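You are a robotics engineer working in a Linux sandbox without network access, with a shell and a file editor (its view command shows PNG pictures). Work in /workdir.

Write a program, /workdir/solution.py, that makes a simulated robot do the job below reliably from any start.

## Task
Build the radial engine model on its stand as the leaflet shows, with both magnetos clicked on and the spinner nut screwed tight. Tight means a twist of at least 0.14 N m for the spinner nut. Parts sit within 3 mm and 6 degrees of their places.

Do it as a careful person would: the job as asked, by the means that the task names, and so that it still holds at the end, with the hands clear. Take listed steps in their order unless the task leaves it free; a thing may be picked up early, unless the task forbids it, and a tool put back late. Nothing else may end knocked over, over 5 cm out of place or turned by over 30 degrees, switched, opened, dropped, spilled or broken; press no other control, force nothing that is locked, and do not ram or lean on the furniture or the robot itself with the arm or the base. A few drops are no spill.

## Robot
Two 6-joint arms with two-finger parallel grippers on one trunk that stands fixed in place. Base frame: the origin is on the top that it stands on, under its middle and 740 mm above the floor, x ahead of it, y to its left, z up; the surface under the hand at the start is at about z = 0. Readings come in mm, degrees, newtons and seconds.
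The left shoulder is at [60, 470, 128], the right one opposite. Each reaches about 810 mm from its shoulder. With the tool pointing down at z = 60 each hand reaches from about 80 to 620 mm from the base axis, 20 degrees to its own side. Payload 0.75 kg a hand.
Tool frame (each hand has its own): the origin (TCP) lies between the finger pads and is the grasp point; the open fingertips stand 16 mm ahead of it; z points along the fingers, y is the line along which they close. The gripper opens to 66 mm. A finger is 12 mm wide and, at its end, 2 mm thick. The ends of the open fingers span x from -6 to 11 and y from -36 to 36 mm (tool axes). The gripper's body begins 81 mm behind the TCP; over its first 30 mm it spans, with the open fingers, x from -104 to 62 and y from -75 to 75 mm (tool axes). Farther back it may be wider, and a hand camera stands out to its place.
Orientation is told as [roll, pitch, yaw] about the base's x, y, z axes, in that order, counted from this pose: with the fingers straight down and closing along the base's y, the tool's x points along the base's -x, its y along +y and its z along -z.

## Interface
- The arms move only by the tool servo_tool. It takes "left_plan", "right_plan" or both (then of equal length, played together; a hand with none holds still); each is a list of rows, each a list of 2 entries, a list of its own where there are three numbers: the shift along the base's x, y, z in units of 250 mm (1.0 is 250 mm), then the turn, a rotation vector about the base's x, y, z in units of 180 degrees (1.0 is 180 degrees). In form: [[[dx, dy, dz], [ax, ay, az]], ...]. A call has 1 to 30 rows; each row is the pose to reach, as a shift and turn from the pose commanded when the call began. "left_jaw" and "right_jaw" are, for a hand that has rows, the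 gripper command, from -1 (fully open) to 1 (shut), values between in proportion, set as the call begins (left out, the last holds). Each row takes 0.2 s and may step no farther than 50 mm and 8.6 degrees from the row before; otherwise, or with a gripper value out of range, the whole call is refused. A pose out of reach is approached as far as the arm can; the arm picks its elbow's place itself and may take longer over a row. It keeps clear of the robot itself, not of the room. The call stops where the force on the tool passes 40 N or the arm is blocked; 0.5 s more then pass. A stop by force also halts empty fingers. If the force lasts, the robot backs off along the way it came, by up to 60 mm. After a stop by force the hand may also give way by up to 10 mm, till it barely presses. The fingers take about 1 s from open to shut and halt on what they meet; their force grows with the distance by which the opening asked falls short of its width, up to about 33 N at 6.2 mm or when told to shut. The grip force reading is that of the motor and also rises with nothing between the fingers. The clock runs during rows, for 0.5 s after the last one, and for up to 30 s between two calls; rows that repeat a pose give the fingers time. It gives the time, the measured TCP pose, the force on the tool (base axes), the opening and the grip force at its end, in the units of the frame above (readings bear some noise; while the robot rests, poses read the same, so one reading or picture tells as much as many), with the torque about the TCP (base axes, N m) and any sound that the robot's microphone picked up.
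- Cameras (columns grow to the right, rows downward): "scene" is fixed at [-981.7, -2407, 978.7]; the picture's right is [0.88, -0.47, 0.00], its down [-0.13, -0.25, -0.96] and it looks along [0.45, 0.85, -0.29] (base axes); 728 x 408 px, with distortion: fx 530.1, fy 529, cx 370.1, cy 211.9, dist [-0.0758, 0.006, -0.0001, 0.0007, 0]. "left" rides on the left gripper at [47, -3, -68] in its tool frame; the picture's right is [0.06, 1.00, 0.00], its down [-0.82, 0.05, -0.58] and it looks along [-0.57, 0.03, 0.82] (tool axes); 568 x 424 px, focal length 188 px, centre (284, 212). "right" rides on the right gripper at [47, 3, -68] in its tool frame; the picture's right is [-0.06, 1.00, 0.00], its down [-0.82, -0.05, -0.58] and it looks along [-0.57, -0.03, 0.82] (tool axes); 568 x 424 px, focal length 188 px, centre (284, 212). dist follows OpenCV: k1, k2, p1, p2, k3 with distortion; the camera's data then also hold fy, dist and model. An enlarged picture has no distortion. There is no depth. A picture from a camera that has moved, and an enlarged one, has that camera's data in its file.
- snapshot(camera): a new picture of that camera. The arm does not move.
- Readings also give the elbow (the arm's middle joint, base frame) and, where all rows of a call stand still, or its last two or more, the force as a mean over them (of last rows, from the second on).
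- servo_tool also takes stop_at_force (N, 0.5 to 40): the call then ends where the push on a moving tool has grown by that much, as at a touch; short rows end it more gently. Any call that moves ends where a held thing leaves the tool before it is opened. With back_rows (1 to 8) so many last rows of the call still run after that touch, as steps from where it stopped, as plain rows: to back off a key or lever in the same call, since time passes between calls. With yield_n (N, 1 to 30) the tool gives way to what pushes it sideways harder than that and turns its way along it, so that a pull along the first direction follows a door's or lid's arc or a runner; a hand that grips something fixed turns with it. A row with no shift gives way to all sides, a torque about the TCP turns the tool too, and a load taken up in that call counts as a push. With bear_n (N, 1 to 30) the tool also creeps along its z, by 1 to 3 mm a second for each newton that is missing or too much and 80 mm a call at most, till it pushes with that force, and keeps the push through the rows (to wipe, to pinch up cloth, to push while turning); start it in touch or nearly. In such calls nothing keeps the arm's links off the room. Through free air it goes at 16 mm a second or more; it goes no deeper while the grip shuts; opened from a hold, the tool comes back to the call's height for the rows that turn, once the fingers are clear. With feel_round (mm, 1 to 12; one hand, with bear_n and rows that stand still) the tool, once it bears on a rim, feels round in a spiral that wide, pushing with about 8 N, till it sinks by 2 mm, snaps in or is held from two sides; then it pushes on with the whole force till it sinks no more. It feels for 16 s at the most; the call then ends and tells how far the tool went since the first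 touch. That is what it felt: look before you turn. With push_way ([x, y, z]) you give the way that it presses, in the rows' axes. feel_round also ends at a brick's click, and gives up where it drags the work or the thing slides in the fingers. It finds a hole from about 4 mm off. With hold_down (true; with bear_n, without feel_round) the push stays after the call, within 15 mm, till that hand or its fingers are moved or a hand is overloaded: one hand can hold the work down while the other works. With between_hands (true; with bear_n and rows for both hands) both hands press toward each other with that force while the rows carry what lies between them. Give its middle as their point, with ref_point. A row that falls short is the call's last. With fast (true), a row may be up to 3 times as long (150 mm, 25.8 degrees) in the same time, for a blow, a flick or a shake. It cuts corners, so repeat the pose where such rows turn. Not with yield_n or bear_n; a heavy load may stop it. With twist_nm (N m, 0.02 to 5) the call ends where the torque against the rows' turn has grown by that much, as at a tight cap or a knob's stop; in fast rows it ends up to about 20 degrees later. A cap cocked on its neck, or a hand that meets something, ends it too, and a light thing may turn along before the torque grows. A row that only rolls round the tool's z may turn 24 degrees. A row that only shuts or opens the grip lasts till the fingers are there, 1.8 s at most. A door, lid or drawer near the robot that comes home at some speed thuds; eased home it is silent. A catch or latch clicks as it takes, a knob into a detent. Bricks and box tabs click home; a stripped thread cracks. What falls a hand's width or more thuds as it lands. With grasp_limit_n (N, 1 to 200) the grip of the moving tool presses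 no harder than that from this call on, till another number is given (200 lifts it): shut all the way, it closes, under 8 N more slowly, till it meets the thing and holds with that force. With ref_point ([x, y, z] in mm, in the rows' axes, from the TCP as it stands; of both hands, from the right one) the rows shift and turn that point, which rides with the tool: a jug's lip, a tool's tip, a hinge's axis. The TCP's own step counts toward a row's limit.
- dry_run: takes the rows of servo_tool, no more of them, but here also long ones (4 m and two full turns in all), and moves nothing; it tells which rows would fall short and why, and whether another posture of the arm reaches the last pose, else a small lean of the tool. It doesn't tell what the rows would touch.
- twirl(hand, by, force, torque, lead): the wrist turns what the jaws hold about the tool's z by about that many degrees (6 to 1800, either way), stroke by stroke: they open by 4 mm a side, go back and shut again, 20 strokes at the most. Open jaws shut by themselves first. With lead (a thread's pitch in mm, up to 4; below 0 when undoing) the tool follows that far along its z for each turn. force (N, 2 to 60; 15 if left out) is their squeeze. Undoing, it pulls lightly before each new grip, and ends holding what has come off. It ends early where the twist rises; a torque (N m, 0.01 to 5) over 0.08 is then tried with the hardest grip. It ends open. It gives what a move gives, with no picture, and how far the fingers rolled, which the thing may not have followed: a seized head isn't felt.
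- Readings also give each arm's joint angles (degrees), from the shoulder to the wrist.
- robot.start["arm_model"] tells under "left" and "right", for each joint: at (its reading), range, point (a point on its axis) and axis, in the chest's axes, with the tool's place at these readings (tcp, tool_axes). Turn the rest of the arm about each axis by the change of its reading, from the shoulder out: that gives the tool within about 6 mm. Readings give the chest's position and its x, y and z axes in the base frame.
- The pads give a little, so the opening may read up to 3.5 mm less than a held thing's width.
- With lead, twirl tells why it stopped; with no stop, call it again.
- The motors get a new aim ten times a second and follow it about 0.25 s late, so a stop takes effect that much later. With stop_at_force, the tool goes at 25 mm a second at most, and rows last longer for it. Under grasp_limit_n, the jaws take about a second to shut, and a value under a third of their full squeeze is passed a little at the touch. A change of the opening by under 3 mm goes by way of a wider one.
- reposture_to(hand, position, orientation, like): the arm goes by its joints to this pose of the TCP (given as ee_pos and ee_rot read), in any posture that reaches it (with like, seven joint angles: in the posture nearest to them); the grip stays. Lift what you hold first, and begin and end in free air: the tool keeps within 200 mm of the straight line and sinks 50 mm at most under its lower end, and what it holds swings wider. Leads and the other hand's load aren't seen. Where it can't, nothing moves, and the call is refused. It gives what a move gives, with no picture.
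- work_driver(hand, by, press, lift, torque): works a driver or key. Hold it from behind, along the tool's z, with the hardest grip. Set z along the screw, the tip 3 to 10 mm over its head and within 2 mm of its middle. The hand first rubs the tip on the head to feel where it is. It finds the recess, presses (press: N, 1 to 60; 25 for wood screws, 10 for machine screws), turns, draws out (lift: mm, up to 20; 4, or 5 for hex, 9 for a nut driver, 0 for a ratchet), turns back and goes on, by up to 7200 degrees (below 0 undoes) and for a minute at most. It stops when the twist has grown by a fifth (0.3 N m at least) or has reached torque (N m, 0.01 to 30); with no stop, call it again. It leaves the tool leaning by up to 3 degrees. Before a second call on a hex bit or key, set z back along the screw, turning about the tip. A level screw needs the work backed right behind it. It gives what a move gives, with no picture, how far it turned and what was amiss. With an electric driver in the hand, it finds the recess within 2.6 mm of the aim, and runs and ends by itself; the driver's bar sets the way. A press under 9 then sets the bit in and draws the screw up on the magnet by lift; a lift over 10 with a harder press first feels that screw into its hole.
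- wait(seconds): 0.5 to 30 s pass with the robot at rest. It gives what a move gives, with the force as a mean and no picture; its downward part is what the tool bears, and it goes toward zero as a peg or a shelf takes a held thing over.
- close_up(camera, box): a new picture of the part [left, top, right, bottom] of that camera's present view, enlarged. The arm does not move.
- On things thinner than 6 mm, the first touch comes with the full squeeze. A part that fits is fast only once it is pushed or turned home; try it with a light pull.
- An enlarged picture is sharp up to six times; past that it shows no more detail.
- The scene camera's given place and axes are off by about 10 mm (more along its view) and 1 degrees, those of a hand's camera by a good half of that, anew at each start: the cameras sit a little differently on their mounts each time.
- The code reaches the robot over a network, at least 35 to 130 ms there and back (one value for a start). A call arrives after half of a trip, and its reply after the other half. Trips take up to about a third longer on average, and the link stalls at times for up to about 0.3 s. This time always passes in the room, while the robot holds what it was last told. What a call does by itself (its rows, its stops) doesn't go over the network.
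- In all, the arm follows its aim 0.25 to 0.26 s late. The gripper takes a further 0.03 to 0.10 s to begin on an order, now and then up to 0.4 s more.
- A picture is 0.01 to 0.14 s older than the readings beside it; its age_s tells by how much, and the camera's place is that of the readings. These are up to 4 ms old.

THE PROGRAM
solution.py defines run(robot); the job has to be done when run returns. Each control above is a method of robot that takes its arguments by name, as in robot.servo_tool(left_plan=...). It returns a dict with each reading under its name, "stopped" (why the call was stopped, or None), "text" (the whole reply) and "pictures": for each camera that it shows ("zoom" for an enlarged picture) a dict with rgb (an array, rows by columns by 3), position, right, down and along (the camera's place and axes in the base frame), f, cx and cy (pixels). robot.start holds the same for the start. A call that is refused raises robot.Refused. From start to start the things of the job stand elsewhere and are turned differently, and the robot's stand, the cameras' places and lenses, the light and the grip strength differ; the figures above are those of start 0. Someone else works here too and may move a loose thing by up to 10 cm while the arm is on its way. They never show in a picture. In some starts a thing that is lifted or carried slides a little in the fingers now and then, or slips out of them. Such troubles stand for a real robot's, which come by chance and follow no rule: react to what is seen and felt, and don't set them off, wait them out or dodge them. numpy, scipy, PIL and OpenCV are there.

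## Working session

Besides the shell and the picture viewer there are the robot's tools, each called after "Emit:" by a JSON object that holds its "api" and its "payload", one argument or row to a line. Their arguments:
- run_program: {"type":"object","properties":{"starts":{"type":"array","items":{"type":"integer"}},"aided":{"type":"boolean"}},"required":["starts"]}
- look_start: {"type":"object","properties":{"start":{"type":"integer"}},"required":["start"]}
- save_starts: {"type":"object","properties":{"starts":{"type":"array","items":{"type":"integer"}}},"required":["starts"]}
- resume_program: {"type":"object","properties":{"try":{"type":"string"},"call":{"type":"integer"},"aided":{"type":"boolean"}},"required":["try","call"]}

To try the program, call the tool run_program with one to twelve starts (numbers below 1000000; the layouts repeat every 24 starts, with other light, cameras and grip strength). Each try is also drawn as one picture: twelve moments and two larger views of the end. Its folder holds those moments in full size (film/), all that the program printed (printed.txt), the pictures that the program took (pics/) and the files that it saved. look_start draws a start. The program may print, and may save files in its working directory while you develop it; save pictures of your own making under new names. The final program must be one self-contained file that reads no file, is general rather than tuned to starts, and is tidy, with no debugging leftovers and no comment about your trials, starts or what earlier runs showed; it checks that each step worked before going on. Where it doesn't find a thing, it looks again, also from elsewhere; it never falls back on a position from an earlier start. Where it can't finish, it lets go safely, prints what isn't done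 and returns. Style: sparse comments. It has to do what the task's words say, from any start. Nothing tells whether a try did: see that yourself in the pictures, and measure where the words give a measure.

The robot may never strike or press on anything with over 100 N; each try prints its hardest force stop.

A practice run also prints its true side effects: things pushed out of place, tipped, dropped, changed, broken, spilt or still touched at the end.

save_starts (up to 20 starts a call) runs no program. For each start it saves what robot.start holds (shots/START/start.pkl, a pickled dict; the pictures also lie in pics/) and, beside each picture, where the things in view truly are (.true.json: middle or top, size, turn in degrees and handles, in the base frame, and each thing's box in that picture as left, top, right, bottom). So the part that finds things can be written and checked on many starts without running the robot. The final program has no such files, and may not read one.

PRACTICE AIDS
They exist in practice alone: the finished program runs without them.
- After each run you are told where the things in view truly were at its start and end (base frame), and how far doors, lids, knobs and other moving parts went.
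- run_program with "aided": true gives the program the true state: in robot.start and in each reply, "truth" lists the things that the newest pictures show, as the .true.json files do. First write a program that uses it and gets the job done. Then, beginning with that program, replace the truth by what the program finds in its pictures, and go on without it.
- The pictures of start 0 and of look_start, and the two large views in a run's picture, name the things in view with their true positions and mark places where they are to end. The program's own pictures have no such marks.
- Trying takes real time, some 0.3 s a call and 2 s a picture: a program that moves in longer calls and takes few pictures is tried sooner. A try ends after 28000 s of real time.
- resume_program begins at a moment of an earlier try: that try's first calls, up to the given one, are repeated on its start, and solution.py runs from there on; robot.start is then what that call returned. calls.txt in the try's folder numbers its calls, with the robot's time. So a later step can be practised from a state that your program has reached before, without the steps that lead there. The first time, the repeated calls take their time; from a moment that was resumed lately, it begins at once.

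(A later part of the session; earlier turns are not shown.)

```bash
cd /workdir/dev; wc -l src/*; cat build.sh hook.py; cat src/27_kinds* src/75_plan*
```

```text
   83 src/10_geom.py
  110 src/20_shape.py
  144 src/25_parts.py
   84 src/27_kinds.py
  166 src/30_view.py
  133 src/35_find.py
  260 src/40_arm.py
  188 src/60_bench.py
  112 src/65_calib.py
  119 src/70_survey.py
  114 src/75_plan.py
  225 src/80_work.py
 1738 total
#!/bin/bash
# build.sh [exp.py] : dev build with logging ; build.sh final : clean build
cd /workdir/dev
if [ "$1" = final ]; then cat src/*.py | grep -v '#dbg$' > ../solution.py
else cat src/*.py $@ hook.py > ../solution.py; cp ../solution.py sol.py; fi
python3 -m py_compile ../solution.py


# ---- dev only
import pickle as _pk, time as _tm, traceback as _tb
LOG=[];VIEWS=[];NOTES=[];EXTRA={}
np.set_printoptions(precision=2,suppress=True,linewidth=200,legacy='1.25')
_t0=_tm.time()
def note(*a):
    t=next((r['time'] for n,k,r in LOG[::-1] if 'time' in r),0)
    s='[c%d v%d t%.0f] '%(len(LOG)-1,len(VIEWS)-1,t)+' '.join('%.2f'%x if isinstance(x,(float,np.floating)) else str(x) for x in a)
    NOTES.append(s)
    if LOG: open('notes.txt','a').write(s+'\n')
    else: print(s)
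class _Rec:
    def __init__(s,robot):
        s._r=robot;s.start=robot.start;s.Refused=robot.Refused
        if RESUME:
            s.start={**RESUME[0],**robot.start,'pictures':{k:dict(v,rgb=np.zeros((424,568,3))) for k,v in RESUME[0]['pictures'].items()}}
        LOG.append(('start',{},s._strip(s.start)))
    def _strip(s,r):
        o=dict(r);o['pictures']={k:{a:b for a,b in v.items() if a!='rgb'} for k,v in r.get('pictures',{}).items()};return o
    def __getattr__(s,n):
        def f(**k):
            try: r=getattr(s._r,n)(**k)
            except s.Refused as e:
                LOG.append((n,k,{'text':'refused '+str(e)}));note('REFUSED',n,e);raise
            LOG.append((n,k,s._strip(r)))
            odd=[l for l in r['text'].split('\n') if not l.startswith(('left_','right_','time','chest','left joints','right joints','hardest press','stops so far'))]
            if n not in('snapshot','close_up') and (odd or r['stopped']): note('  >',n,r['stopped'],' | '.join(odd))
            return r
        return f
_vi=View.__init__
def _vinit(s,picture,arm,joints):
    _vi(s,picture,arm,joints)
    if LOG:
        s.id=len(VIEWS);VIEWS.append(dict(arm=arm.name,joints=joints,gap=arm.gap,errors=arm.errors.copy(),mount=arm.given_mount,call=len(LOG)-1,png=cv2.imencode('.png',picture['rgb'],[cv2.IMWRITE_PNG_COMPRESSION,1])[1],pic={k:v for k,v in picture.items() if k!='rgb'}))
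View.__init__=_vinit
def show(v,shape,pose,others=()):
    if not LOG: return
    im=np.ascontiguousarray(v.rgb[...,::-1]);P,u,n=v.outline(shape,pose,others)
    if len(P):
        c,st=v.edges_near(u,n,3);w=(st*np.exp(-.5*(c-(u*n).sum(1,keepdims=True))**2)).sum(1)
        for p,ww in zip(u,w): cv2.circle(im,tuple(int(x) for x in p*16),12,(0,255,0) if ww>.3 else (0,0,255),-1,cv2.LINE_AA,4)
    VIEWS[v.id].setdefault('shown',[]).append((pose,cv2.imencode('.jpg',cv2.rotate(im,cv2.ROTATE_180))[1]))
def _state(b):
    return dict(errors=[a.errors for a in b.arms],arm=[(a.command,a.trail,a.given_mount) for a in b.arms],held=[(b.things.index(a.held),a.hold,a.grip.tool,a.grip.width) if a.held else None for a in b.arms],stand=b.stand,leaflet=b.leaflet,wall=b.wall,
        things=[(KINDS.index(t.kind),t.pose,None if t.seat is None else [s is t.seat for s in t.kind.seats].index(True)) for t in b.things])
def checkpoint(b):
    EXTRA.setdefault('check',{})[len(LOG)-1]=_state(b)
def load_state(b,s):
    for a,e,m in zip(b.arms,s['errors'],s['arm']): a.errors=e;a.command,a.trail,a.given_mount=m
    b.stand,b.leaflet,b.wall=s['stand'],s['leaflet'],s['wall'];b.things=[]
    for k,p,i in s['things']:
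        t=Thing(KINDS[k],p);t.seat=None if i is None else t.kind.seats[i];b.things.append(t)
    for a,h in zip(b.arms,s.get('held',())):
        if h: a.held,a.hold,a.grip=b.things[h[0]],h[1],Grip(*h[2:])
_prepare=prepare
def prepare(b):
    if not restore(b): _prepare(b)
def restore(b):
    if RESUME: load_state(b,RESUME[1])
    return bool(RESUME)
RESUME=None
_run=run
def run(robot):
    try: _run(_Rec(robot))
    except Exception: note(_tb.format_exc());print(_tb.format_exc()[-150:])
    finally:
        note('real s',_tm.time()-_t0,'cpu',_tm.process_time());_pk.dump((LOG,VIEWS,EXTRA),open('log.pkl','wb'))

# Colours, as ranges of log(red / blue), of the tint from green to purple, and of the log brightness over the ground.
BLACK = (-0.12, 0.25), (-0.04, 0.05), (-9, -0.4)
GREY = (-0.12, 0.2), (-0.02, 0.04), (-0.45, 9)
BLUE = (-0.45, -0.16), (-0.07, 0.02), (-0.4, 9)
BRASS = (0.6, 1.6), (-0.5, -0.2), (-9, 9)
COPPER = (0.58, 1.4), (-0.17, 0.02), (-9, 9)
BROWN = (0.35, 0.8), (0.03, 0.13), (-9, 0)
RED = (0.8, 2.0), (0.28, 0.8), (-9, 9)

PAD = np.array([4.0, 0.0, 11.0])  # where the fingers press, in tool axes


class Grip:
    """The tool's pose in a part's axes, the part's width there, and how much another grip is preferred."""

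    def __init__(self, tool, width, cost=0.0):
        self.tool, self.width, self.cost = tool, width, cost


class Kind:
    """A kind of part.

    seats are its places on the stand. It is lowered onto one from the height over, first meets the stand
    at the height entry and is let go at the height rest. spots are points on it with their colours, period
    is the turn after which it looks the same (0 if it is round), marks are the edges that tell how a nearly
    round part is turned, and key is the mouth of its hole.
    """

    def __init__(self, name, shape, seats, heights, grips, spots, period=0, marks=None, key=(0, 0, 0)):
        self.name, self.shape, self.seats = name, shape, seats
        self.over, self.entry, self.rest = heights
        self.grips, self.spots, self.period, self.marks, self.key = grips, spots, period, marks, key
        self.turns = [turn(z=yaw) for yaw in range(0, 360, period or 15)]
        cells = np.unique(shape.corners // 6, axis=0, return_index=True)[1]
        points = np.vstack([shape.corners[cells], shape.points[::5], [solid[1] for solid in shape.solids]])
        self.balls = np.c_[points, np.ones(len(points))]


class Thing:
    """A part at a pose, with its seat on the stand if it is mounted there."""

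    def __init__(self, kind, pose, seat=None):
        self.kind, self.pose, self.seat = kind, pose, seat


def grips(x, y, tips, width, yaws, leans=(-30, -20, -10, 0, 10, 20, 28, 36), rolls=(0,), cost=0.0):
    """Ways to hold a part at x, y with the fingertips at that height on it."""
    heights = [tips + 5 * abs(sine) + (15.6 - PAD[2]) * cosine for cosine, sine, _ in radial(leans)]
    return [Grip(shift(x, y, z + abs(roll) / 12) @ pointing(yaw, lean) @ turn(x=roll) @ shift(*-PAD), width,
                 cost + (lean / 18) ** 2 + (roll / 18) ** 2)
            for yaw in yaws for roll in rolls for lean, z in zip(leans, heights)]


def dots(colour, r, z, n):
    return [(colour, point) for point in r * radial(around(n)) + z * UP]


EXHAUST = Kind("exhaust ring", exhaust_shape(), [shift(z=21.8)], (134, 8, 7.5),
               grips(77.9, 0, 2.2, 12, (90, -90)), dots(BROWN, 78, 6, 8))
CYLINDER = Kind("cylinder", cylinder_shape(), [turn(z=90 + 40 * k) @ shift(59.2, 0, 33.9) for k in range(9)],
                (45, 11, 0),
                grips(17, 0, 9, 26.5, (180,)) + grips(17, 0, 9, 26.5, (0,), cost=2)
                + grips(-27, 0, 7, 12, (0, 180), (-20, 0, 20), range(-36, 37, 12), cost=6),
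                [(BLACK, (-9, 0, 14)), (BLACK, (-1, 0, 14)), (GREY, (-22, 0, 14)), (GREY, (-33, 0, 14)),
                 (GREY, (18, 7, 18)), (GREY, (18, -7, 18))], 360, key=(-28.2, 0, 7))
CRANKCASE = Kind("front crankcase", crankcase_shape(), [shift(z=51.4)], (104, 86, 0),
                 grips(0, 0, 18.5, 34, range(-45, 46, 15)), dots(BLUE, 32, 14, 6) + dots(BLUE, 10, 28, 2),
                 180, crankcase_marks())
IGNITION = Kind("ignition ring", ignition_shape(), [shift(z=59.4)], (96, 8, 0),
                grips(0, 52, 9, 13, (90, -90)) + grips(0, 51, 11.5, 13, (0, 180), cost=0.5),
                dots(COPPER, 46.7, 3.5, 8), 180, ignition_marks())
MAGNETO = Kind("magneto", magneto_shape(), [shift(x, 0, 67.3) for x in (29, -29)], (40, 7, 0),
               grips(0, 0, 7, 16, (0,)), dots(RED, 4, 11, 4))
GEAR = Kind("gear housing", gear_shape(), [shift(z=81.4)], (74, 56, 0),
            grips(0, 0, 2.5, 37, (0,)), dots(GREY, 8, 21.7, 3) + dots(GREY, 13, 11, 4))
SPACER = Kind("brass spacer", spacer_shape(), [shift(z=103.4)], (52, 34, 0),
              grips(0, 0, 3, 18, (0,)), dots(BRASS, 5.5, 8, 4))
PROPELLER = Kind("propeller", propeller_shape(), [shift(z=115.4)], (40, 22, 0),
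                 grips(0, 0, 4, 28, (-25, -12, 0, 12, 25)),
                 [(COPPER, (x, 0, 7)) for x in (-30, 30, -52, 52, -74, 74)], 180)
SPINNER = Kind("spinner nut", spinner_shape(), [shift(z=129.4)], (27, 9, 7),
               grips(2, 0, 2.5, 27, (0,)), dots(GREY, 6, 16, 4))
KINDS = EXHAUST, CYLINDER, CRANKCASE, IGNITION, MAGNETO, GEAR, SPACER, PROPELLER, SPINNER


# ---------------------------------------------------------------- planning

Plan = collections.namedtuple("Plan", "cost arm grip source taken target given", defaults=[None] * 6)
SPREAD, RELEASE = 12.0, 7.0  # how much wider than a part the fingers open to take it and to let it go
OWN_BODY = Shape()  # the room round an arm's foot that the robot keeps its fingers out of
OWN_BODY.solid([np.add(corner, 76 * (cosine * out + sine * UP))
                for corner in itertools.product((-30, 30), (-22, 22), (-20, 67))
                for out in radial(around(16)) for cosine, sine, _ in radial([0, 30, 60])])


def approach(place, tool):
    """The poses through which the hand comes to a place and leaves it, from near to far."""
    if place.pose[2, 3] > 20:
        return [shift(z=z) @ tool for z in np.linspace(18, place.kind.over, 3)]
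    return [shift(z=18) @ tool, shift(z=18) @ tool @ shift(z=38 / tool[2, 2])]


def strain(arm, poses, gap, obstacles, spare):
    """How awkward a run of tool poses is; infinite where the arm cannot take them with that much to spare."""
    leeway = min(arm.leeway(pose) for pose in poses)
    if leeway < 3 * spare - 1:
        return np.inf
    joints = [arm.joints_for(pose) for pose in poses]
    balls = np.vstack([arm.balls(q, hand_balls(gap)) for q in joints])
    balls[:, 3] *= 1.02 + 0.08 * spare
    room = clearance(balls, obstacles + [(OWN_BODY, shift(*-arm.shoulder[:2]))], 8)
    if room < 1.3 * spare - 1:
        return np.inf
    return 8 / (leeway + 3) + (8 - room) ** 2 / 16 + (joints[0][5] / 170) ** 2 + (joints[0][3] / 50) ** 2


def sweep(arm, axis, hold, way):
    """By how many degrees, up to 300, a hand can turn the nut that it holds so: way is -1 to screw it on."""
    last = arm.joints_for(axis @ inv(hold))
    for angle in range(0, 300, 5):
        pose = axis @ turn(z=way * (angle + 5)) @ inv(hold)
        if arm.leeway(pose) < 0 or abs(arm.joints_for(pose) - last).max() > 30:
            break
        last = arm.joints_for(pose)
    return angle


def free_places(bench, kind, but):
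    """Clear places on the table between the arms, the handiest first."""
    middle, size = bench.leaflet[1, 3], norm(kind.shape.corners[:, :2], axis=1).max()
    obstacles = [(shape, inv(pose)) for shape, pose in bench.scenery(but)]
    rated = []
    for x, y in itertools.product(range(130, 450, 20), middle + np.arange(-260, 261, 20)):
        room = clearance(np.array([[x, y, 8, size]]), obstacles, 45)
        if room > 10:
            rated.append((max(norm(arm.shoulder[:2] - (x, y)) for arm in bench.arms) - 2 * room, x, y))
    places = []
    for _, x, y in sorted(rated):
        if all(np.hypot(x - a, y - b) > 60 for a, b in places):
            places.append((x, y))
    return [[Thing(kind, flat(x, y, yaw)) for yaw in range(0, kind.period or 1, 45)] for x, y in places[:8]]


class Planner:
    """Weighs the ways to bring parts of one kind from place to place, with the bench as it is now."""

    def __init__(self, bench, kind, moving=None):
        self.bench, self.kind, self.moving = bench, kind, moving
        self.ways = sorted(itertools.product(bench.arms, kind.grips), key=lambda way: way[1].cost)
        self.effort = functools.cache(self.effort)
        self.seats = bench.free_seats(kind)
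        if kind is CYLINDER and len(self.seats) == len(kind.seats):
            del self.seats[1:]

    def effort(self, arm, grip, place):
        """How awkward it is to hold the part so at this place, and which of the part's turns is best."""
        obstacles = self.bench.obstacles(arm, [place, self.moving], parked=True)
        gap, rest = (SPREAD, 0) if place.seat is None else (RELEASE, max(self.kind.rest - 3, 0))
        options = []
        for k, turned in enumerate(self.kind.turns):
            tool = place.pose @ turned @ grip.tool
            poses = [shift(z=rest) @ tool, *approach(place, tool)]
            cost = strain(arm, poses, grip.width + gap, obstacles, arm.held is None)
            if self.kind is SPINNER and place.seat is not None and cost < np.inf:
                onward, back = (sweep(arm, place.pose @ turned @ shift(z=8), inv(grip.tool), way) for way in (-1, 1))
                cost += 3 - onward / 100 if onward + back > 50 else np.inf
            options.append((cost + self.bench.snags[arm, grip, place, k], k))
        return min(options)

    def easiest(self, ways, sources, targets):
        best = Plan(np.inf)
        for arm, grip in ways:
            cost, chosen = grip.cost, []
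            for places in (sources, targets):
                place, k = None, 0
                if places and cost < best.cost:
                    place = min(places, key=lambda place: self.effort(arm, grip, place)[0])
                    effort, k = self.effort(arm, grip, place)
                    cost += effort
                chosen += [place, k]
            if cost < best.cost:
                best = Plan(cost, arm, grip, *chosen)
        return best

    def stopovers(self):
        for places in free_places(self.bench, self.kind, [self.moving]):
            good = [place for place in places if self.easiest(self.ways, [place], self.seats).arm]
            if good:
                yield good

    def onward(self, ways, sources):
        """The easiest way to a seat, or else to a place on the table from which there is one."""
        for targets in itertools.chain([self.seats], self.stopovers()):
            plan = self.easiest(ways, sources, targets)
            if plan.arm:
                return plan
        raise Trouble(f"no way was found to mount the {self.kind.name}")
```

```bash
cd /workdir/dev; cat src/80_work*
```

```text
# ---------------------------------------------------------------- handling

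NUDGES = EYE, EYE, flat(0.8, 0, 1.5), flat(-0.8, 0, -1.5), flat(1.5, 0.6), flat(-1.5, -0.6)
TIGHT = 0.25  # N m


def pick(bench, kind):
    """Takes up the handiest loose part of a kind."""
    sources = bench.loose(kind)
    planner = Planner(bench, kind, sources[0] if len(sources) == 1 else None)
    _, arm, grip, thing, taken, target, _ = plan = planner.onward(planner.ways, sources)
    note("PICK", kind.name, plan.cost, arm.name, grip.cost, thing.pose[:2, 3], "relay" * (target.seat is None))  #dbg
    bench.snags[arm, grip, thing, taken] += 3
    tool = thing.pose @ kind.turns[taken] @ grip.tool
    bench.use(arm)
    if norm(tool[:2, 3] - arm.shoulder[:2]) < 200:
        bench.travel(arm, parking(arm), grip.width + SPREAD)
        if not all(arm.allows(pose) for pose in (tool, *approach(thing, tool))):
            bench.snags[arm, grip, thing, taken] = np.inf
            raise Trouble(f"the {kind.name} lies too near the robot")
    bench.travel(arm, approach(thing, tool)[-1], grip.width + SPREAD)
    seen = see_lying(bench, arm, thing)
    if seen is None:
        bench.lose(thing)
        raise Trouble(f"the {kind.name} is not where it was")
    change, thing.pose = untwist(inv(thing.pose) @ seen), seen
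    if norm(change[:3]) > 8 or abs(change[5]) > 8:
        return
    tool = seen @ kind.turns[taken] @ grip.tool
    way = approach(thing, tool)
    arm.glide(shift(z=12) @ way[0], rest=0)
    arm.settle(way[0], PAD, 0.9)
    arm.glide(tool, step=5, start=way[0])
    miss = untwist(inv(tool) @ arm.pose())  #dbg
    arm.jaws(0)
    note("  grasp", miss, untwist(inv(tool) @ arm.pose()), arm.gap, arm.reading("gripper_force"))  #dbg
    arm.held, arm.grip, arm.hold = thing, grip, inv(arm.pose()) @ seen @ kind.turns[taken]
    arm.hold[1, 3] = inv(grip.tool)[1, 3]
    arm.glide(*way, rest=1)
    see_held(bench, arm)


def height_over(arm, goal):
    kind = arm.held.kind
    return (moved(inv(goal) @ arm.pose() @ arm.hold, kind.key) - kind.key)[2]


def lower(arm, goal, start, end, step):
    """Moves the held part from one height over its goal to another; gives the height it has got to."""
    arm.glide(goal @ shift(z=end) @ inv(arm.hold), step=step, start=goal @ shift(z=start) @ inv(arm.hold))
    note("  lower", end, untwist(inv(goal) @ arm.pose() @ arm.hold), arm.reading("force"), arm.gap)  #dbg
    return height_over(arm, goal)


def let_go(arm, place, spread):
    arm.held.pose, arm.held = place.pose, None
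    arm.jaws(arm.grip.width + spread)
    way = approach(place, arm.pose())
    arm.glide(shift(z=8) @ arm.pose(), step=4, rest=0)
    arm.glide(*way, step=15)
    arm.anchor(0.5)


def set_down(bench, arm, goal):
    place = Thing(arm.held.kind, goal)
    bench.travel(arm, approach(place, goal @ inv(arm.hold))[-1])
    see_held(bench, arm)
    arm.glide(approach(place, goal @ inv(arm.hold))[0], rest=0)
    lower(arm, goal, 18, -2, 3)
    let_go(arm, place, SPREAD)


def press_home(bench, arm, goal):
    """Presses ever harder on a magneto until it is heard to snap on."""
    depth = -3
    while "snap" not in bench.link.heard and depth > -26 and height_over(arm, goal) < 4:
        lower(arm, goal, depth, depth - 4, 3)
        depth -= 4
    lower(arm, goal, depth, -2, 5)
    return "snap" in bench.link.heard


def insert(bench, arm, goal):
    """Lowers the held part onto its seat; tells whether it got there."""
    kind = arm.held.kind
    ready, bottom = kind.entry + 5, kind.rest - 3
    arm.settle(goal @ shift(z=ready) @ inv(arm.hold), moved(arm.hold, kind.key), 0.35)
    bench.link.heard = ""
    aim = max(kind.entry - 9, bottom) if kind.entry > 15 else bottom
    height = lower(arm, goal, ready, aim, 2.5)
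    if height > kind.entry - 3 and (kind.entry > 15 or kind is MAGNETO):
        arm.feel(8)
        height = height_over(arm, goal)
        aim = np.clip(height, 0, max(kind.entry - 9, 0))
    while aim > bottom and height < aim + 6:
        start, aim = aim, max(aim - 22, bottom)
        height = lower(arm, goal, start, aim, 4)
    if kind is MAGNETO:
        return press_home(bench, arm, goal)
    for _ in range(3):
        see_held(bench, arm)
        off = untwist(inv(goal) @ arm.pose() @ arm.hold)
        note("  down", kind.name, height_over(arm, goal), off)  #dbg
        if height_over(arm, goal) > kind.rest + 2.5:
            return False
        if not kind.period or (abs(off[5]) < 2 and norm(off[3:5]) < 5):
            return True
        lower(arm, goal, kind.rest + 2, bottom, 2)
    return False


def screw(bench, arm, axis):
    """Turns the spinner nut on, stroke by stroke, until it resists."""
    for _ in range(20):
        for angle in np.diff(np.linspace(0, sweep(arm, axis @ shift(z=4), arm.hold, -1), 4)):
            z = height_over(arm, axis) - 2
            poses = [axis @ flat(0, 0, -a, z) @ inv(arm.hold) for a in np.linspace(0, angle, int(angle / 6) + 2)]
            free = arm.play([arm.joints_for(pose) for pose in poses], twist_nm=TIGHT)
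            off = inv(axis) @ arm.pose() @ arm.hold
            axis = axis @ turn(z=yaw_of(off))
            note("  turn", untwist(off), arm.reading("wrist_torque"), arm.reading("force"), arm.gap, arm.joints()[5] - arm.command[5])  #dbg
            if not free:
                return axis
        checkpoint(bench)  #dbg
        see_held(bench, arm)
        z = height_over(arm, axis)
        lower(arm, axis, z - 2, z, 2)
        arm.jaws(arm.grip.width + SPREAD)
        angle = sweep(arm, axis @ shift(z=4), inv(arm.grip.tool), 1)
        poses = [axis @ flat(0, 0, a, z) @ arm.grip.tool for a in np.linspace(0, angle, int(angle / 7) + 2)]
        arm.play([arm.joints_for(pose) for pose in poses + poses[-1:]])
        axis = axis @ turn(z=angle)
        arm.jaws(0)
        arm.hold = inv(arm.grip.tool) @ shift(z=z - (inv(axis) @ arm.pose() @ inv(arm.grip.tool))[2, 3])
    raise Trouble("the spinner nut does not come tight")


def mount(bench, arm, place, turned):
    thing, kind, seat = arm.held, place.kind, place.seat @ turned
    over = place.pose @ turned @ shift(z=kind.over) @ inv(arm.hold)
    if kind.entry < 15:
        rise, back = max(150 - seat[2, 3] - kind.over, 0), -radial(arm.heading(over[:3, 3]))
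        lookout = bench.first_clear(arm, (shift(*(far * back + rise * UP)) @ over for far in (0, 30, 60, 90) if rise))
        bench.travel(arm, over if lookout is None else lookout)
        if norm((see_stand(bench, arm) @ seat - place.pose)[:2, 3]) > 5:
            return
    bench.travel(arm, over)
    for nudge in NUDGES:
        arm.glide(bench.stand @ seat @ shift(z=kind.entry + 18) @ inv(arm.hold), step=7)
        see_held(bench, arm)
        goal = see_stand(bench, arm) @ seat
        if norm((goal - place.pose)[:2, 3]) > 8:
            return
        if insert(bench, arm, goal @ nudge):
            break
    else:
        arm.glide(bench.stand @ seat @ shift(z=kind.over) @ inv(arm.hold), step=7)
        raise Trouble(f"the {kind.name} does not go onto its seat")
    if kind is SPINNER:
        checkpoint(bench)  #dbg
        screw(bench, arm, goal)
    let_go(arm, Thing(kind, bench.stand @ seat), RELEASE)
    see_seated(bench, arm, thing)
    thing.seat = place.seat


def deliver(bench, arm):
    """Mounts the held part, or lays it where it can be taken better."""
    kind = arm.held.kind
    plan = Planner(bench, kind, arm.held).onward([(arm, Grip(inv(arm.hold), arm.grip.width))], [])
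    note("DELIVER", plan.cost, plan.target.pose[:3, 3])  #dbg
    if plan.target.seat is None:
        set_down(bench, arm, plan.target.pose @ kind.turns[plan.given])
    else:
        mount(bench, arm, plan.target, kind.turns[plan.given])


def add_part(bench, kind):
    """Gets one more part of a kind onto the stand, from whatever state the last attempt has left."""
    free, last = len(bench.free_seats(kind)), Trouble(f"the {kind.name} could not be mounted")
    for _ in range(14):
        checkpoint(bench)  #dbg
        try:
            holder = next((arm for arm in bench.arms if arm.held), None)
            if holder:
                check_held(bench, holder)
                deliver(bench, holder)
            else:
                search(bench, kind)
                if not bench.loose(kind):
                    last = Trouble(f"no {kind.name} was found")
                    break
                pick(bench, kind)
        except Trouble as trouble:
            note("TROUBLE", trouble)  #dbg
            last = trouble
        if len(bench.free_seats(kind)) < free:
            return
    raise last


def prepare(bench):
    for tries_left in (3, 2, 1, 0):
        try:
            calibrate(bench)
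            return survey(bench)
        except Trouble as trouble:
            note("TROUBLE", trouble)  #dbg
            if not tries_left:
                raise


def run(robot):
    bench = Bench(robot)
    try:
        prepare(bench)
        for kind in KINDS:
            while bench.free_seats(kind):
                add_part(bench, kind)
    except Trouble as trouble:
        print(f"Stopped: {trouble}.")
    for arm in bench.arms:
        bench.park(arm)
```

```bash
cd /workdir/dev; cat src/40_arm* src/60_bench*
```

```text
# ---------------------------------------------------------------- moving

UPPER_ARM, ELBOW_STEP, FOREARM, HAND = 300.0, 59.55, 300.0, 199.7
LOWEST = np.array([-150, -95, 26, -165, -95, -169])
HIGHEST = np.array([150, 67, 170, 165, 122, 169])
PLAY = np.array([0.28, 0.58, 0.47, 0.1, 0.1, 0.28])  # how far each joint trails its command
SAG = np.array([0, 1.0, 0.56, 0.65, 0.45, 0])
SIDEWAYS = np.array([1, 0, 0, 1, 0, 1])
SHAKE = np.linspace(0.75, 0.12, 10) * (-1) ** np.arange(10)
WIDEST = 66.0
STILL = [[0, 0, 0], [0, 0, 0]]
UPPER_BALLS = np.array([(0, 0, 225, 22), (0, 0, 300, 28), (ELBOW_STEP, 0, 300, 45)])
FORE_BALLS = np.array([(0, 0, z, 30) for z in range(60, 241, 45)], float)
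PALM_BALLS = np.array([(-82, 0, -120, 32), (-50, 0, -122, 20), (52, 0, -81, 15), (32, 0, -88, 10), (0, 0, -120, 32),
                       (0, 0, -160, 38), (0, 0, -200, 38),
                       *((x, y, -88, 14.5) for x in (-10, 10) for y in range(-64, 65, 16))])
FINGER_BALLS = np.array([(x, y, z, r) for xs, y, z, r in (
    ((0, 3, 5.5, 8.4), 1.3, 14.3, 1.3), ((0, 3, 5.5, 8.2), 2.2, 10.8, 2.1), ((0, 4, 8), 3.3, 6.5, 3.1),
    ((-1, 3.5, 8), 5, 0.5, 4.5), ((-1.5, 7.5), 7.5, -8, 6.5), ((-2, 8), 10.5, -19, 9), ((-4, 10), 14, -33, 12),
    ((-8, 14), 16, -50, 13), ((-10, 10), 16, -68, 13)) for x in xs])


def hand_balls(gap):
    finger = FINGER_BALLS + [0, gap / 2, 0, 0]
    return np.vstack([PALM_BALLS, finger, finger * [1, -1, 1, 1]])


class Link:
    """The robot, with its latest readings and what it has heard."""

    def __init__(self, robot):
        self.robot, self.now, self.heard = robot, robot.start, ""

    def call(self, control, **arguments):
        try:
            reply = getattr(self.robot, control)(**arguments)
        except self.robot.Refused as refusal:
            raise Trouble(f"{control} was refused: {refusal}") from refusal
        if "left_ee_pos" in reply:
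            self.now = reply
        self.heard += str(reply.get("heard", ""))
        return reply


class Arm:
    """One arm. Poses given to it and by it are true ones: its calibration is applied here."""

    def __init__(self, link, name):
        self.link, self.name = link, name
        self.side = -1 if name == "left" else 1
        start = link.robot.start
        self.shoulder = np.add(start["arm_model"][name]["point"][1], np.round(start["chest position"]))
        self.lens = start["pictures"][name]
        self.given_mount = inv(self.read_pose()) @ self.camera_pose(self.lens)
        self.errors = np.zeros(24)  # joint offsets, joint flex, camera mount, foot
        self.held = self.hold = self.grip = None  # the thing in the fingers, its pose in tool axes, its grip
        self.reset()

    def reading(self, what):
        return np.array(self.link.now[f"{self.name}_{what}"], float)

    @property
    def gap(self):
        return float(self.reading("finger_gap"))

    def read_pose(self):
        pose = shift(*self.reading("ee_pos"))
        pose[:3, :3] = Rotation.from_euler("xyz", self.reading("ee_rot"), degrees=True).as_matrix()
        return pose @ turn(y=180)

    @staticmethod
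    def camera_pose(picture):
        pose = shift(*picture["position"])
        axes = np.array([picture["right"], picture["down"], picture["along"]]).T
        pose[:3, :3] = Rotation.from_matrix(axes).as_matrix()
        return pose

    def links(self, q):
        upper = flat(*self.shoulder[:2], self.side * q[0], self.shoulder[2]) @ turn(y=q[1])
        fore = upper @ shift(ELBOW_STEP, 0, UPPER_ARM) @ turn(y=q[2])
        wrist = fore @ flat(0, 0, self.side * q[3], FOREARM) @ turn(y=q[4])
        return upper, fore, wrist @ flat(0, 0, self.side * q[5], HAND)

    def forward(self, q):
        return self.links(q)[2]

    def balls(self, q, hand):
        """Balls (x, y, z, radius) that fill the arm and the given hand."""
        links = [self.foot() @ link for link in self.links(q + self.bias(q))]
        return np.vstack([np.c_[moved(link, balls[:, :3]), balls[:, 3]]
                          for link, balls in zip(links, (UPPER_BALLS, FORE_BALLS, hand))])

    def heading(self, point):
        return np.degrees(np.arctan2(point[1] - self.shoulder[1], point[0] - self.shoulder[0]))

    def inverse(self, pose):
        """Joint angles for a pose; one out of reach gives a straight elbow."""
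        x, y, z = pose[:3, 3] - HAND * pose[:3, 2] - self.shoulder
        upper, kink = np.hypot(UPPER_ARM, ELBOW_STEP), np.arctan2(ELBOW_STEP, UPPER_ARM)
        cosine = (x * x + y * y + z * z - upper ** 2 - FOREARM ** 2) / (2 * upper * FOREARM)
        bend = np.arccos(np.clip(cosine, -1, 1))
        rise = np.arctan2(np.hypot(x, y), z) - np.arctan2(FOREARM * np.sin(bend), upper + FOREARM * np.cos(bend))
        waist, shoulder, elbow = np.degrees([np.arctan2(y, x), rise - kink, bend + kink])
        w = (turn(z=waist) @ turn(y=shoulder + elbow)).T @ pose
        wrist = np.degrees([np.arctan2(w[1, 2], w[0, 2]), np.arccos(np.clip(w[2, 2], -1, 1)),
                            np.arctan2(w[2, 1], -w[2, 0])])
        return np.r_[waist, shoulder, elbow, wrist] * [self.side, 1, 1, self.side, 1, self.side]

    def load(self, q):
        """Each joint's share of the arm's weight."""
        upper, fore, roll, pitch = np.radians([q[1] + 11.3, q[1] + q[2], q[3], q[4]])
        out = np.sin(fore) * np.cos(pitch) + np.cos(fore) * np.sin(pitch) * np.cos(roll)
        return np.array([0, np.sin(upper) + 0.55 * np.sin(fore) + 0.12 * out, np.sin(fore) + 0.22 * out,
                         -np.sin(roll) * np.sin(pitch), out, 0])

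    def bias(self, q):
        return self.errors[:6] + self.errors[6:12] * self.load(q)

    def mount(self):
        return self.given_mount @ twist(self.errors[12:18])

    def foot(self):
        return shift(*self.shoulder) @ twist(self.errors[18:]) @ shift(*-self.shoulder)

    def true_pose(self, q):
        return self.foot() @ self.forward(q + self.bias(q))

    def joints_for(self, pose):
        q = self.inverse(inv(self.foot()) @ pose)
        return q - self.bias(q - self.errors[:6])

    def joints(self):
        return self.inverse(self.read_pose())

    def pose(self):
        return self.true_pose(self.joints())

    def leeway(self, pose):
        """Degrees left to the nearest joint limit; negative where the pose is out of reach."""
        q = self.joints_for(pose)
        return min((q - LOWEST).min(), (HIGHEST - q).min())

    def reset(self):
        """Estimates the standing command, which the robot does not tell, from where the arm rests."""
        self.trail = np.zeros(6)
        self.command = self.joints() - SAG * self.load(self.joints())

    def anchor(self, share):
        q = self.joints()
        self.command = self.command + share * (q + self.trail - SAG * self.load(q) - self.command)

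    def rows(self, commands):
        start = self.forward(self.command)
        return [[((pose - start)[:3, 3] / 250).tolist(), (untwist(pose @ inv(start))[3:] / 180).tolist()]
                for pose in map(self.forward, commands)]

    def allows(self, pose):
        """Whether the robot lets the hand come that near to its own body."""
        rows = self.rows(np.linspace(self.command, self.joints_for(pose), 5)[1:])
        return "no clear posture" not in self.link.call("dry_run", **{f"{self.name}_plan": rows})["text"]

    def play(self, path, gap=None, shake=(), **options):
        """Goes through joint targets, one a row, leading each by its friction and sag."""
        before, commands = self.command - self.trail + SAG * self.load(self.command), []
        for q, jolt in itertools.zip_longest(np.clip(path, LOWEST - 3, HIGHEST + 3), shake, fillvalue=0):
            self.trail = np.clip(self.trail + 12 * np.where(abs(q - before) > 0.03, q - before, 0), -PLAY, PLAY)
            self.trail *= 1 - SIDEWAYS * bool(jolt)
            commands.append(q + self.trail - SAG * self.load(q) + SIDEWAYS * jolt)
            before = q
        for k in range(0, len(commands), 30):
            reply = self.servo(self.rows(commands[k:k + 30]), gap, **options)
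            self.command = commands[:k + 30][-1]
            if reply["stopped"] or "out of reach" in reply["text"]:
                self.reset()
                return False
        return True

    def steps(self, a, b, pace=1.0):
        """Joint targets from a to b, short enough for rows."""
        poses = [self.forward(q) for q in np.linspace(a, b, 7)]
        moves = np.array([untwist(inv(p) @ q) for p, q in zip(poses, poses[1:])])
        longest = max(norm(moves[:, :3], axis=1).max() / 34, norm(moves[:, 3:], axis=1).max() / 6.2)
        return list(np.linspace(a, b, int(6 * longest / pace) + 2)[1:])

    def go(self, way, pace=1.0, rest=2, **options):
        """Goes through joint stations, slowing at each."""
        path = [self.joints()]
        for q in way:
            path += self.steps(path[-1], q, pace)
            path.insert(-1, 0.25 * path[-2] + 0.75 * path[-1])
        return self.play(path[1:] + path[-1:] * rest, **options)

    def glide(self, *poses, step=10.0, start=None, rest=2, **options):
        """Goes in straight lines through the poses, by about step mm a row."""
        path = []
        for a, b in zip((self.pose() if start is None else start, *poses), poses):
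            move = untwist(inv(a) @ b)
            rows = int(max(norm(move[:3]) / step, norm(move[3:]) / 4)) + 1
            path += [self.joints_for(a @ twist(move * k / rows)) for k in range(1, rows + 1)]
        return self.play(path + path[-1:] * rest, **options)

    def settle(self, goal, point, within):
        """Comes down to a pose, again and again, until a point that rides with the tool is that near, sideways.

        Friction holds the joints that swing the hand sideways wherever they stop; a fading shake centres them.
        """
        for k in range(9):
            miss = moved(goal, point) - moved(self.pose(), point)
            out, aside, up = moved(turn(z=-self.heading(goal[:3, 3])), miss) / (within * (1 + k / 8))
            tilt = norm(untwist(inv(goal) @ self.pose())[3:])
            note("   settle", np.array([out, aside, up]) * (within * (1 + k / 8)), tilt, self.joints() - self.joints_for(goal))  #dbg
            if k:
                self.anchor(max(0.7 / k, 0.45))
                if abs(aside) < 1 and abs(out) < 2 and abs(up) < 8 and tilt < 2.5 * within:
                    return
            shake = SHAKE if not k or abs(aside) > 0.8 or tilt > 2 * within else ()
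            heights = np.r_[np.linspace(max(-miss[2], 6), 12, len(shake) or 3), np.linspace(12, 0, 6), 0]
            if not self.play([self.joints_for(shift(z=z) @ goal) for z in heights], shake=shake):
                raise Trouble(f"the {self.name} hand met something")

    def servo(self, rows, gap=None, **options):
        if gap is not None:
            options[f"{self.name}_jaw"] = float(np.clip(1 - 2 * gap / WIDEST, -1, 1))
        return self.link.call("servo_tool", **{f"{self.name}_plan": rows}, **options)

    def jaws(self, gap):
        self.servo([STILL] * 5, gap)

    def feel(self, force):
        """Presses down and feels round for a hole."""
        self.servo([STILL] * 3, bear_n=force, feel_round=4, push_way=[0, 0, -1])
        self.reset()

    def look(self, points):
        """A picture, enlarged round the given points."""
        size = np.array(self.lens["rgb"].shape[1::-1])
        local = moved(inv(self.pose() @ self.mount()), points)
        pixels = self.lens["f"] * local[:, :2] / np.maximum(local[:, 2:], 5) + [self.lens["cx"], self.lens["cy"]]
        low, high = np.clip(pixels.min(0) - 8, 0, size), np.clip(pixels.max(0) + 8, 0, size)
        half = size / 2 * np.clip(((high - low) / size).max(), 1 / 6, 1)
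        middle = np.clip((low + high) / 2, half, size - half)
        if half[0] < 0.45 * size[0]:
            return self.view(self.close_up(middle - half, middle + half))
        return self.view(self.link.call("snapshot", camera=self.name)["pictures"][self.name])

    def look_wide(self):
        """The whole view at twice the sharpness, pieced together from its quarters."""
        size = np.array(self.lens["rgb"].shape[1::-1])
        quarters = [[self.close_up(size * [i, k] / 2, size * [i + 1, k + 1] / 2) for i in (0, 1)] for k in (0, 1)]
        return self.view(dict(quarters[0][0], rgb=np.vstack([np.hstack([q["rgb"] for q in row]) for row in quarters])))

    def close_up(self, low, high):
        box = [int(round(v)) for v in (*low, *high)]
        return self.link.call("close_up", camera=self.name, box=box)["pictures"]["zoom"]

    def view(self, picture):
        read = self.camera_pose(picture) @ inv(self.given_mount)
        read[:3, 3] = self.reading("ee_pos")
        return View(picture, self, self.inverse(read))


# ---------------------------------------------------------------- the bench

MARGIN = 14.0  # kept from everything while travelling
FOOT_RADIUS = 105.0
JOINT_WEIGHTS = np.array([7, 7, 5.5, 3.5, 4, 2.5])  # about how far a degree of each joint moves the hand


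def block(xs, ys, zs):
    shape = Shape()
    shape.box(xs, ys, zs)
    return shape


def post(*steps):
    shape = Shape()
    for radius, top in steps:
        shape.lathe([(radius, -20), (radius, top)])
    return shape


MAST = post((50, 75), (22, 700))
ARM_FOOT = post((FOOT_RADIUS, 10), (78, 72), (52, 150))
HAND_BLOCK = block((-105, 65), (-76, 76), (-235, 16))
SIDE_WALL = block((-400, 1000), (0, 300), (0, 900))
BACK_WALL = block((0, 300), (-1200, 1200), (0, 900))
CLUTTER = block((-100, 900), (-900, 900), (-300, 38))


class Bench:
    """What is known of the workplace, and how to move through it."""

    def __init__(self, robot):
        self.link = Link(robot)
        self.arms = self.left, self.right = Arm(self.link, "left"), Arm(self.link, "right")
        self.things, self.lost_at = [], []
        self.snags = collections.Counter()  # what speaks against grasps that were tried before
        self.stand = self.leaflet = None
        self.wall = self.left.shoulder[1] + FOOT_RADIUS

    def scenery(self, but=()):
        """Shapes and poses of all that stands on the bench."""
        known = [(MAST, EYE), (STAND, self.stand), (LEAFLET, self.leaflet)]
        known += [(ARM_FOOT, shift(*arm.shoulder[:2])) for arm in self.arms]
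        known += [(thing.kind.shape, thing.pose) for thing in self.things if thing not in but]
        return [(shape, pose) for shape, pose in known if pose is not None]

    def loose(self, kind):
        return [thing for thing in self.things if thing.kind is kind and thing.seat is None]

    def free_seats(self, kind):
        return [Thing(kind, self.stand @ seat, seat) for seat in kind.seats
                if not any(thing.seat is seat for thing in self.things)]

    def lose(self, thing):
        self.things.remove(thing)
        self.lost_at.append(thing.pose[:3, 3])

    def model(self):
        """The stand with all that is mounted on it."""
        shape = Shape()
        shape.add(STAND)
        for thing in self.things:
            if thing.seat is not None:
                shape.add(thing.kind.shape, inv(self.stand) @ thing.pose)
        return shape

    def move_stand(self, pose):
        for thing in self.things:
            if thing.seat is not None:
                thing.pose = pose @ inv(self.stand) @ thing.pose
        self.stand = pose

    def obstacles(self, arm, but=(), parked=False):
        other = self.right if arm is self.left else self.left
        back = shift(470) @ turn(y=29) if self.leaflet is None else self.leaflet @ shift(200)
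        known = self.scenery(but) + [(SIDE_WALL, shift(y=self.wall)), (BACK_WALL, back),
                                     (HAND_BLOCK, parking(other) if parked else other.pose())]
        return [(shape, inv(pose)) for shape, pose in known]

    def travel(self, arm, goal, gap=None):
        """Goes to a pose round all that is known, with whatever the hand holds."""
        obstacles, hand = self.obstacles(arm, [arm.held]), hand_balls(arm.gap)
        early = gap is not None and clearance(arm.balls(arm.joints(), hand_balls(gap)), obstacles, 50) > 40
        if early:
            hand = np.vstack([hand, hand_balls(gap)])
        if arm.held:
            load = arm.held.kind.balls
            hand = np.vstack([hand, np.c_[moved(arm.hold, load[:, :3]), load[:, 3]]])
        ways = (route(arm, goal, hand, obstacles, margin) for margin in (MARGIN, 9, 5))
        way = next((way for way in ways if way is not None), None)
        if way is None:
            raise Trouble(f"the {arm.name} hand has no clear way")
        if not arm.go(way, gap=gap if early else None):
            raise Trouble(f"the {arm.name} hand was stopped on its way")
        arm.anchor(0.35)
        if gap is not None and abs(arm.gap - gap) > 2:
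            arm.jaws(gap)

    def park(self, arm):
        if norm((arm.pose() - parking(arm))[:3, 3]) > 30:
            self.travel(arm, parking(arm))

    def use(self, arm):
        self.park(self.right if arm is self.left else self.left)
        return arm

    def first_clear(self, arm, poses):
        """The first of these poses that the open hand can take."""
        obstacles, hand = self.obstacles(arm, [arm.held]), hand_balls(WIDEST)
        for pose in poses:
            if arm.leeway(pose) > 2 and clearance(arm.balls(arm.joints_for(pose), hand), obstacles, 25) > 20:
                return pose
        return None

    def scan(self, arm, point, distance=240, swing=0):
        """A wide picture from as steeply above a point as the arm can get."""
        tries = itertools.product((0, 10, -10, 20, -20, 30, -30, 40, -40), (0, 30, -30, 60, -60, 90, -90))
        pose = self.first_clear(arm, (shift(*point[:2]) @ pointing(arm.heading(point) + swing + yaw, lean)
                                      @ shift(z=-distance)
                                      for lean, yaw in sorted(tries, key=lambda t: abs(t[0]) + abs(t[1]) / 4)))
        if pose is None:
            return []
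        self.travel(arm, pose, None if arm.held else WIDEST)
        return [arm.look_wide()]


def parking(arm):
    return shift(*(arm.shoulder + 250 * radial(5 * arm.side))[:2], 250) @ pointing(5 * arm.side)


def clearance(balls, obstacles, most=MARGIN):
    for shape, back in obstacles:
        most = shape.distance(moved(back, balls[:, :3]), balls[:, 3], most)
    return most


def lowest(balls):
    return (balls[:, 2] - balls[:, 3]).min()


def stations(arm, ends):
    """Joint angles beside and above the straight way between two others."""
    found = []
    for q in np.linspace(*ends, 3):
        pose = arm.true_pose(q)
        out = (pose[:3, 3] - arm.shoulder) * [1, 1, 0]
        for pull, z in itertools.product((0, 0.3, 0.65, 1), (pose[2, 3] + 15, 130, 190, 250)):
            found.append(arm.joints_for(shift(*(pull * (380 * unit(out) - out) + (z - pose[2, 3]) * UP)) @ pose))
        found += [q + [aside, -back, 0, 0, back, 0] for aside in (-7, 0, 7) for back in (1, 6, 12)]
    return [q for q in found if (q > LOWEST).all() and (q < HIGHEST).all()]


def route(arm, goal, hand, obstacles, margin):
    """The shortest way that keeps the margin, except near its ends, as joint angles; None if there is none."""
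    ends = [arm.joints(), arm.joints_for(goal)]
    rooms = [clearance(arm.balls(q, hand), obstacles) - 1 for q in ends]
    obstacles = obstacles + [(CLUTTER, shift(z=max(0, 54 - min(lowest(arm.balls(q, hand)) for q in ends))))]

    def clear(joints):
        needs = [min(margin, *(rooms + 0.15 * norm((q - ends) * JOINT_WEIGHTS, axis=1))) for q in joints]
        swept = np.vstack([arm.balls(q, hand) + [0, 0, 0, need] for q, need in zip(joints, needs)])
        return clearance(swept, obstacles, 0) >= 0

    def between(a, b):
        return np.linspace(a, b, int(norm((a - b) * JOINT_WEIGHTS) / 12) + 3)

    if clear(between(*ends)):
        return ends[1:]
    nodes = np.array(ends + [q for q in stations(arm, ends) if clear([q])])
    lengths = norm((nodes[:, None] - nodes) * JOINT_WEIGHTS, axis=2) + 40
    checked = set()
    while len(checked) < 250:
        before = dijkstra(lengths, indices=1, return_predecessors=True)[1]
        if before[0] < 0:
            break
        way = [0]
        while way[-1] != 1:
            way.append(before[way[-1]])
        legs = [leg for leg in zip(way, way[1:]) if leg not in checked]
        if not legs:
            return nodes[way[1:]]
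        a, b = min(legs, key=lambda leg: lengths[leg])
        checked.add((a, b))
        if not clear(between(nodes[a], nodes[b])):
            lengths[a, b] = lengths[b, a] = 0
    return None
```

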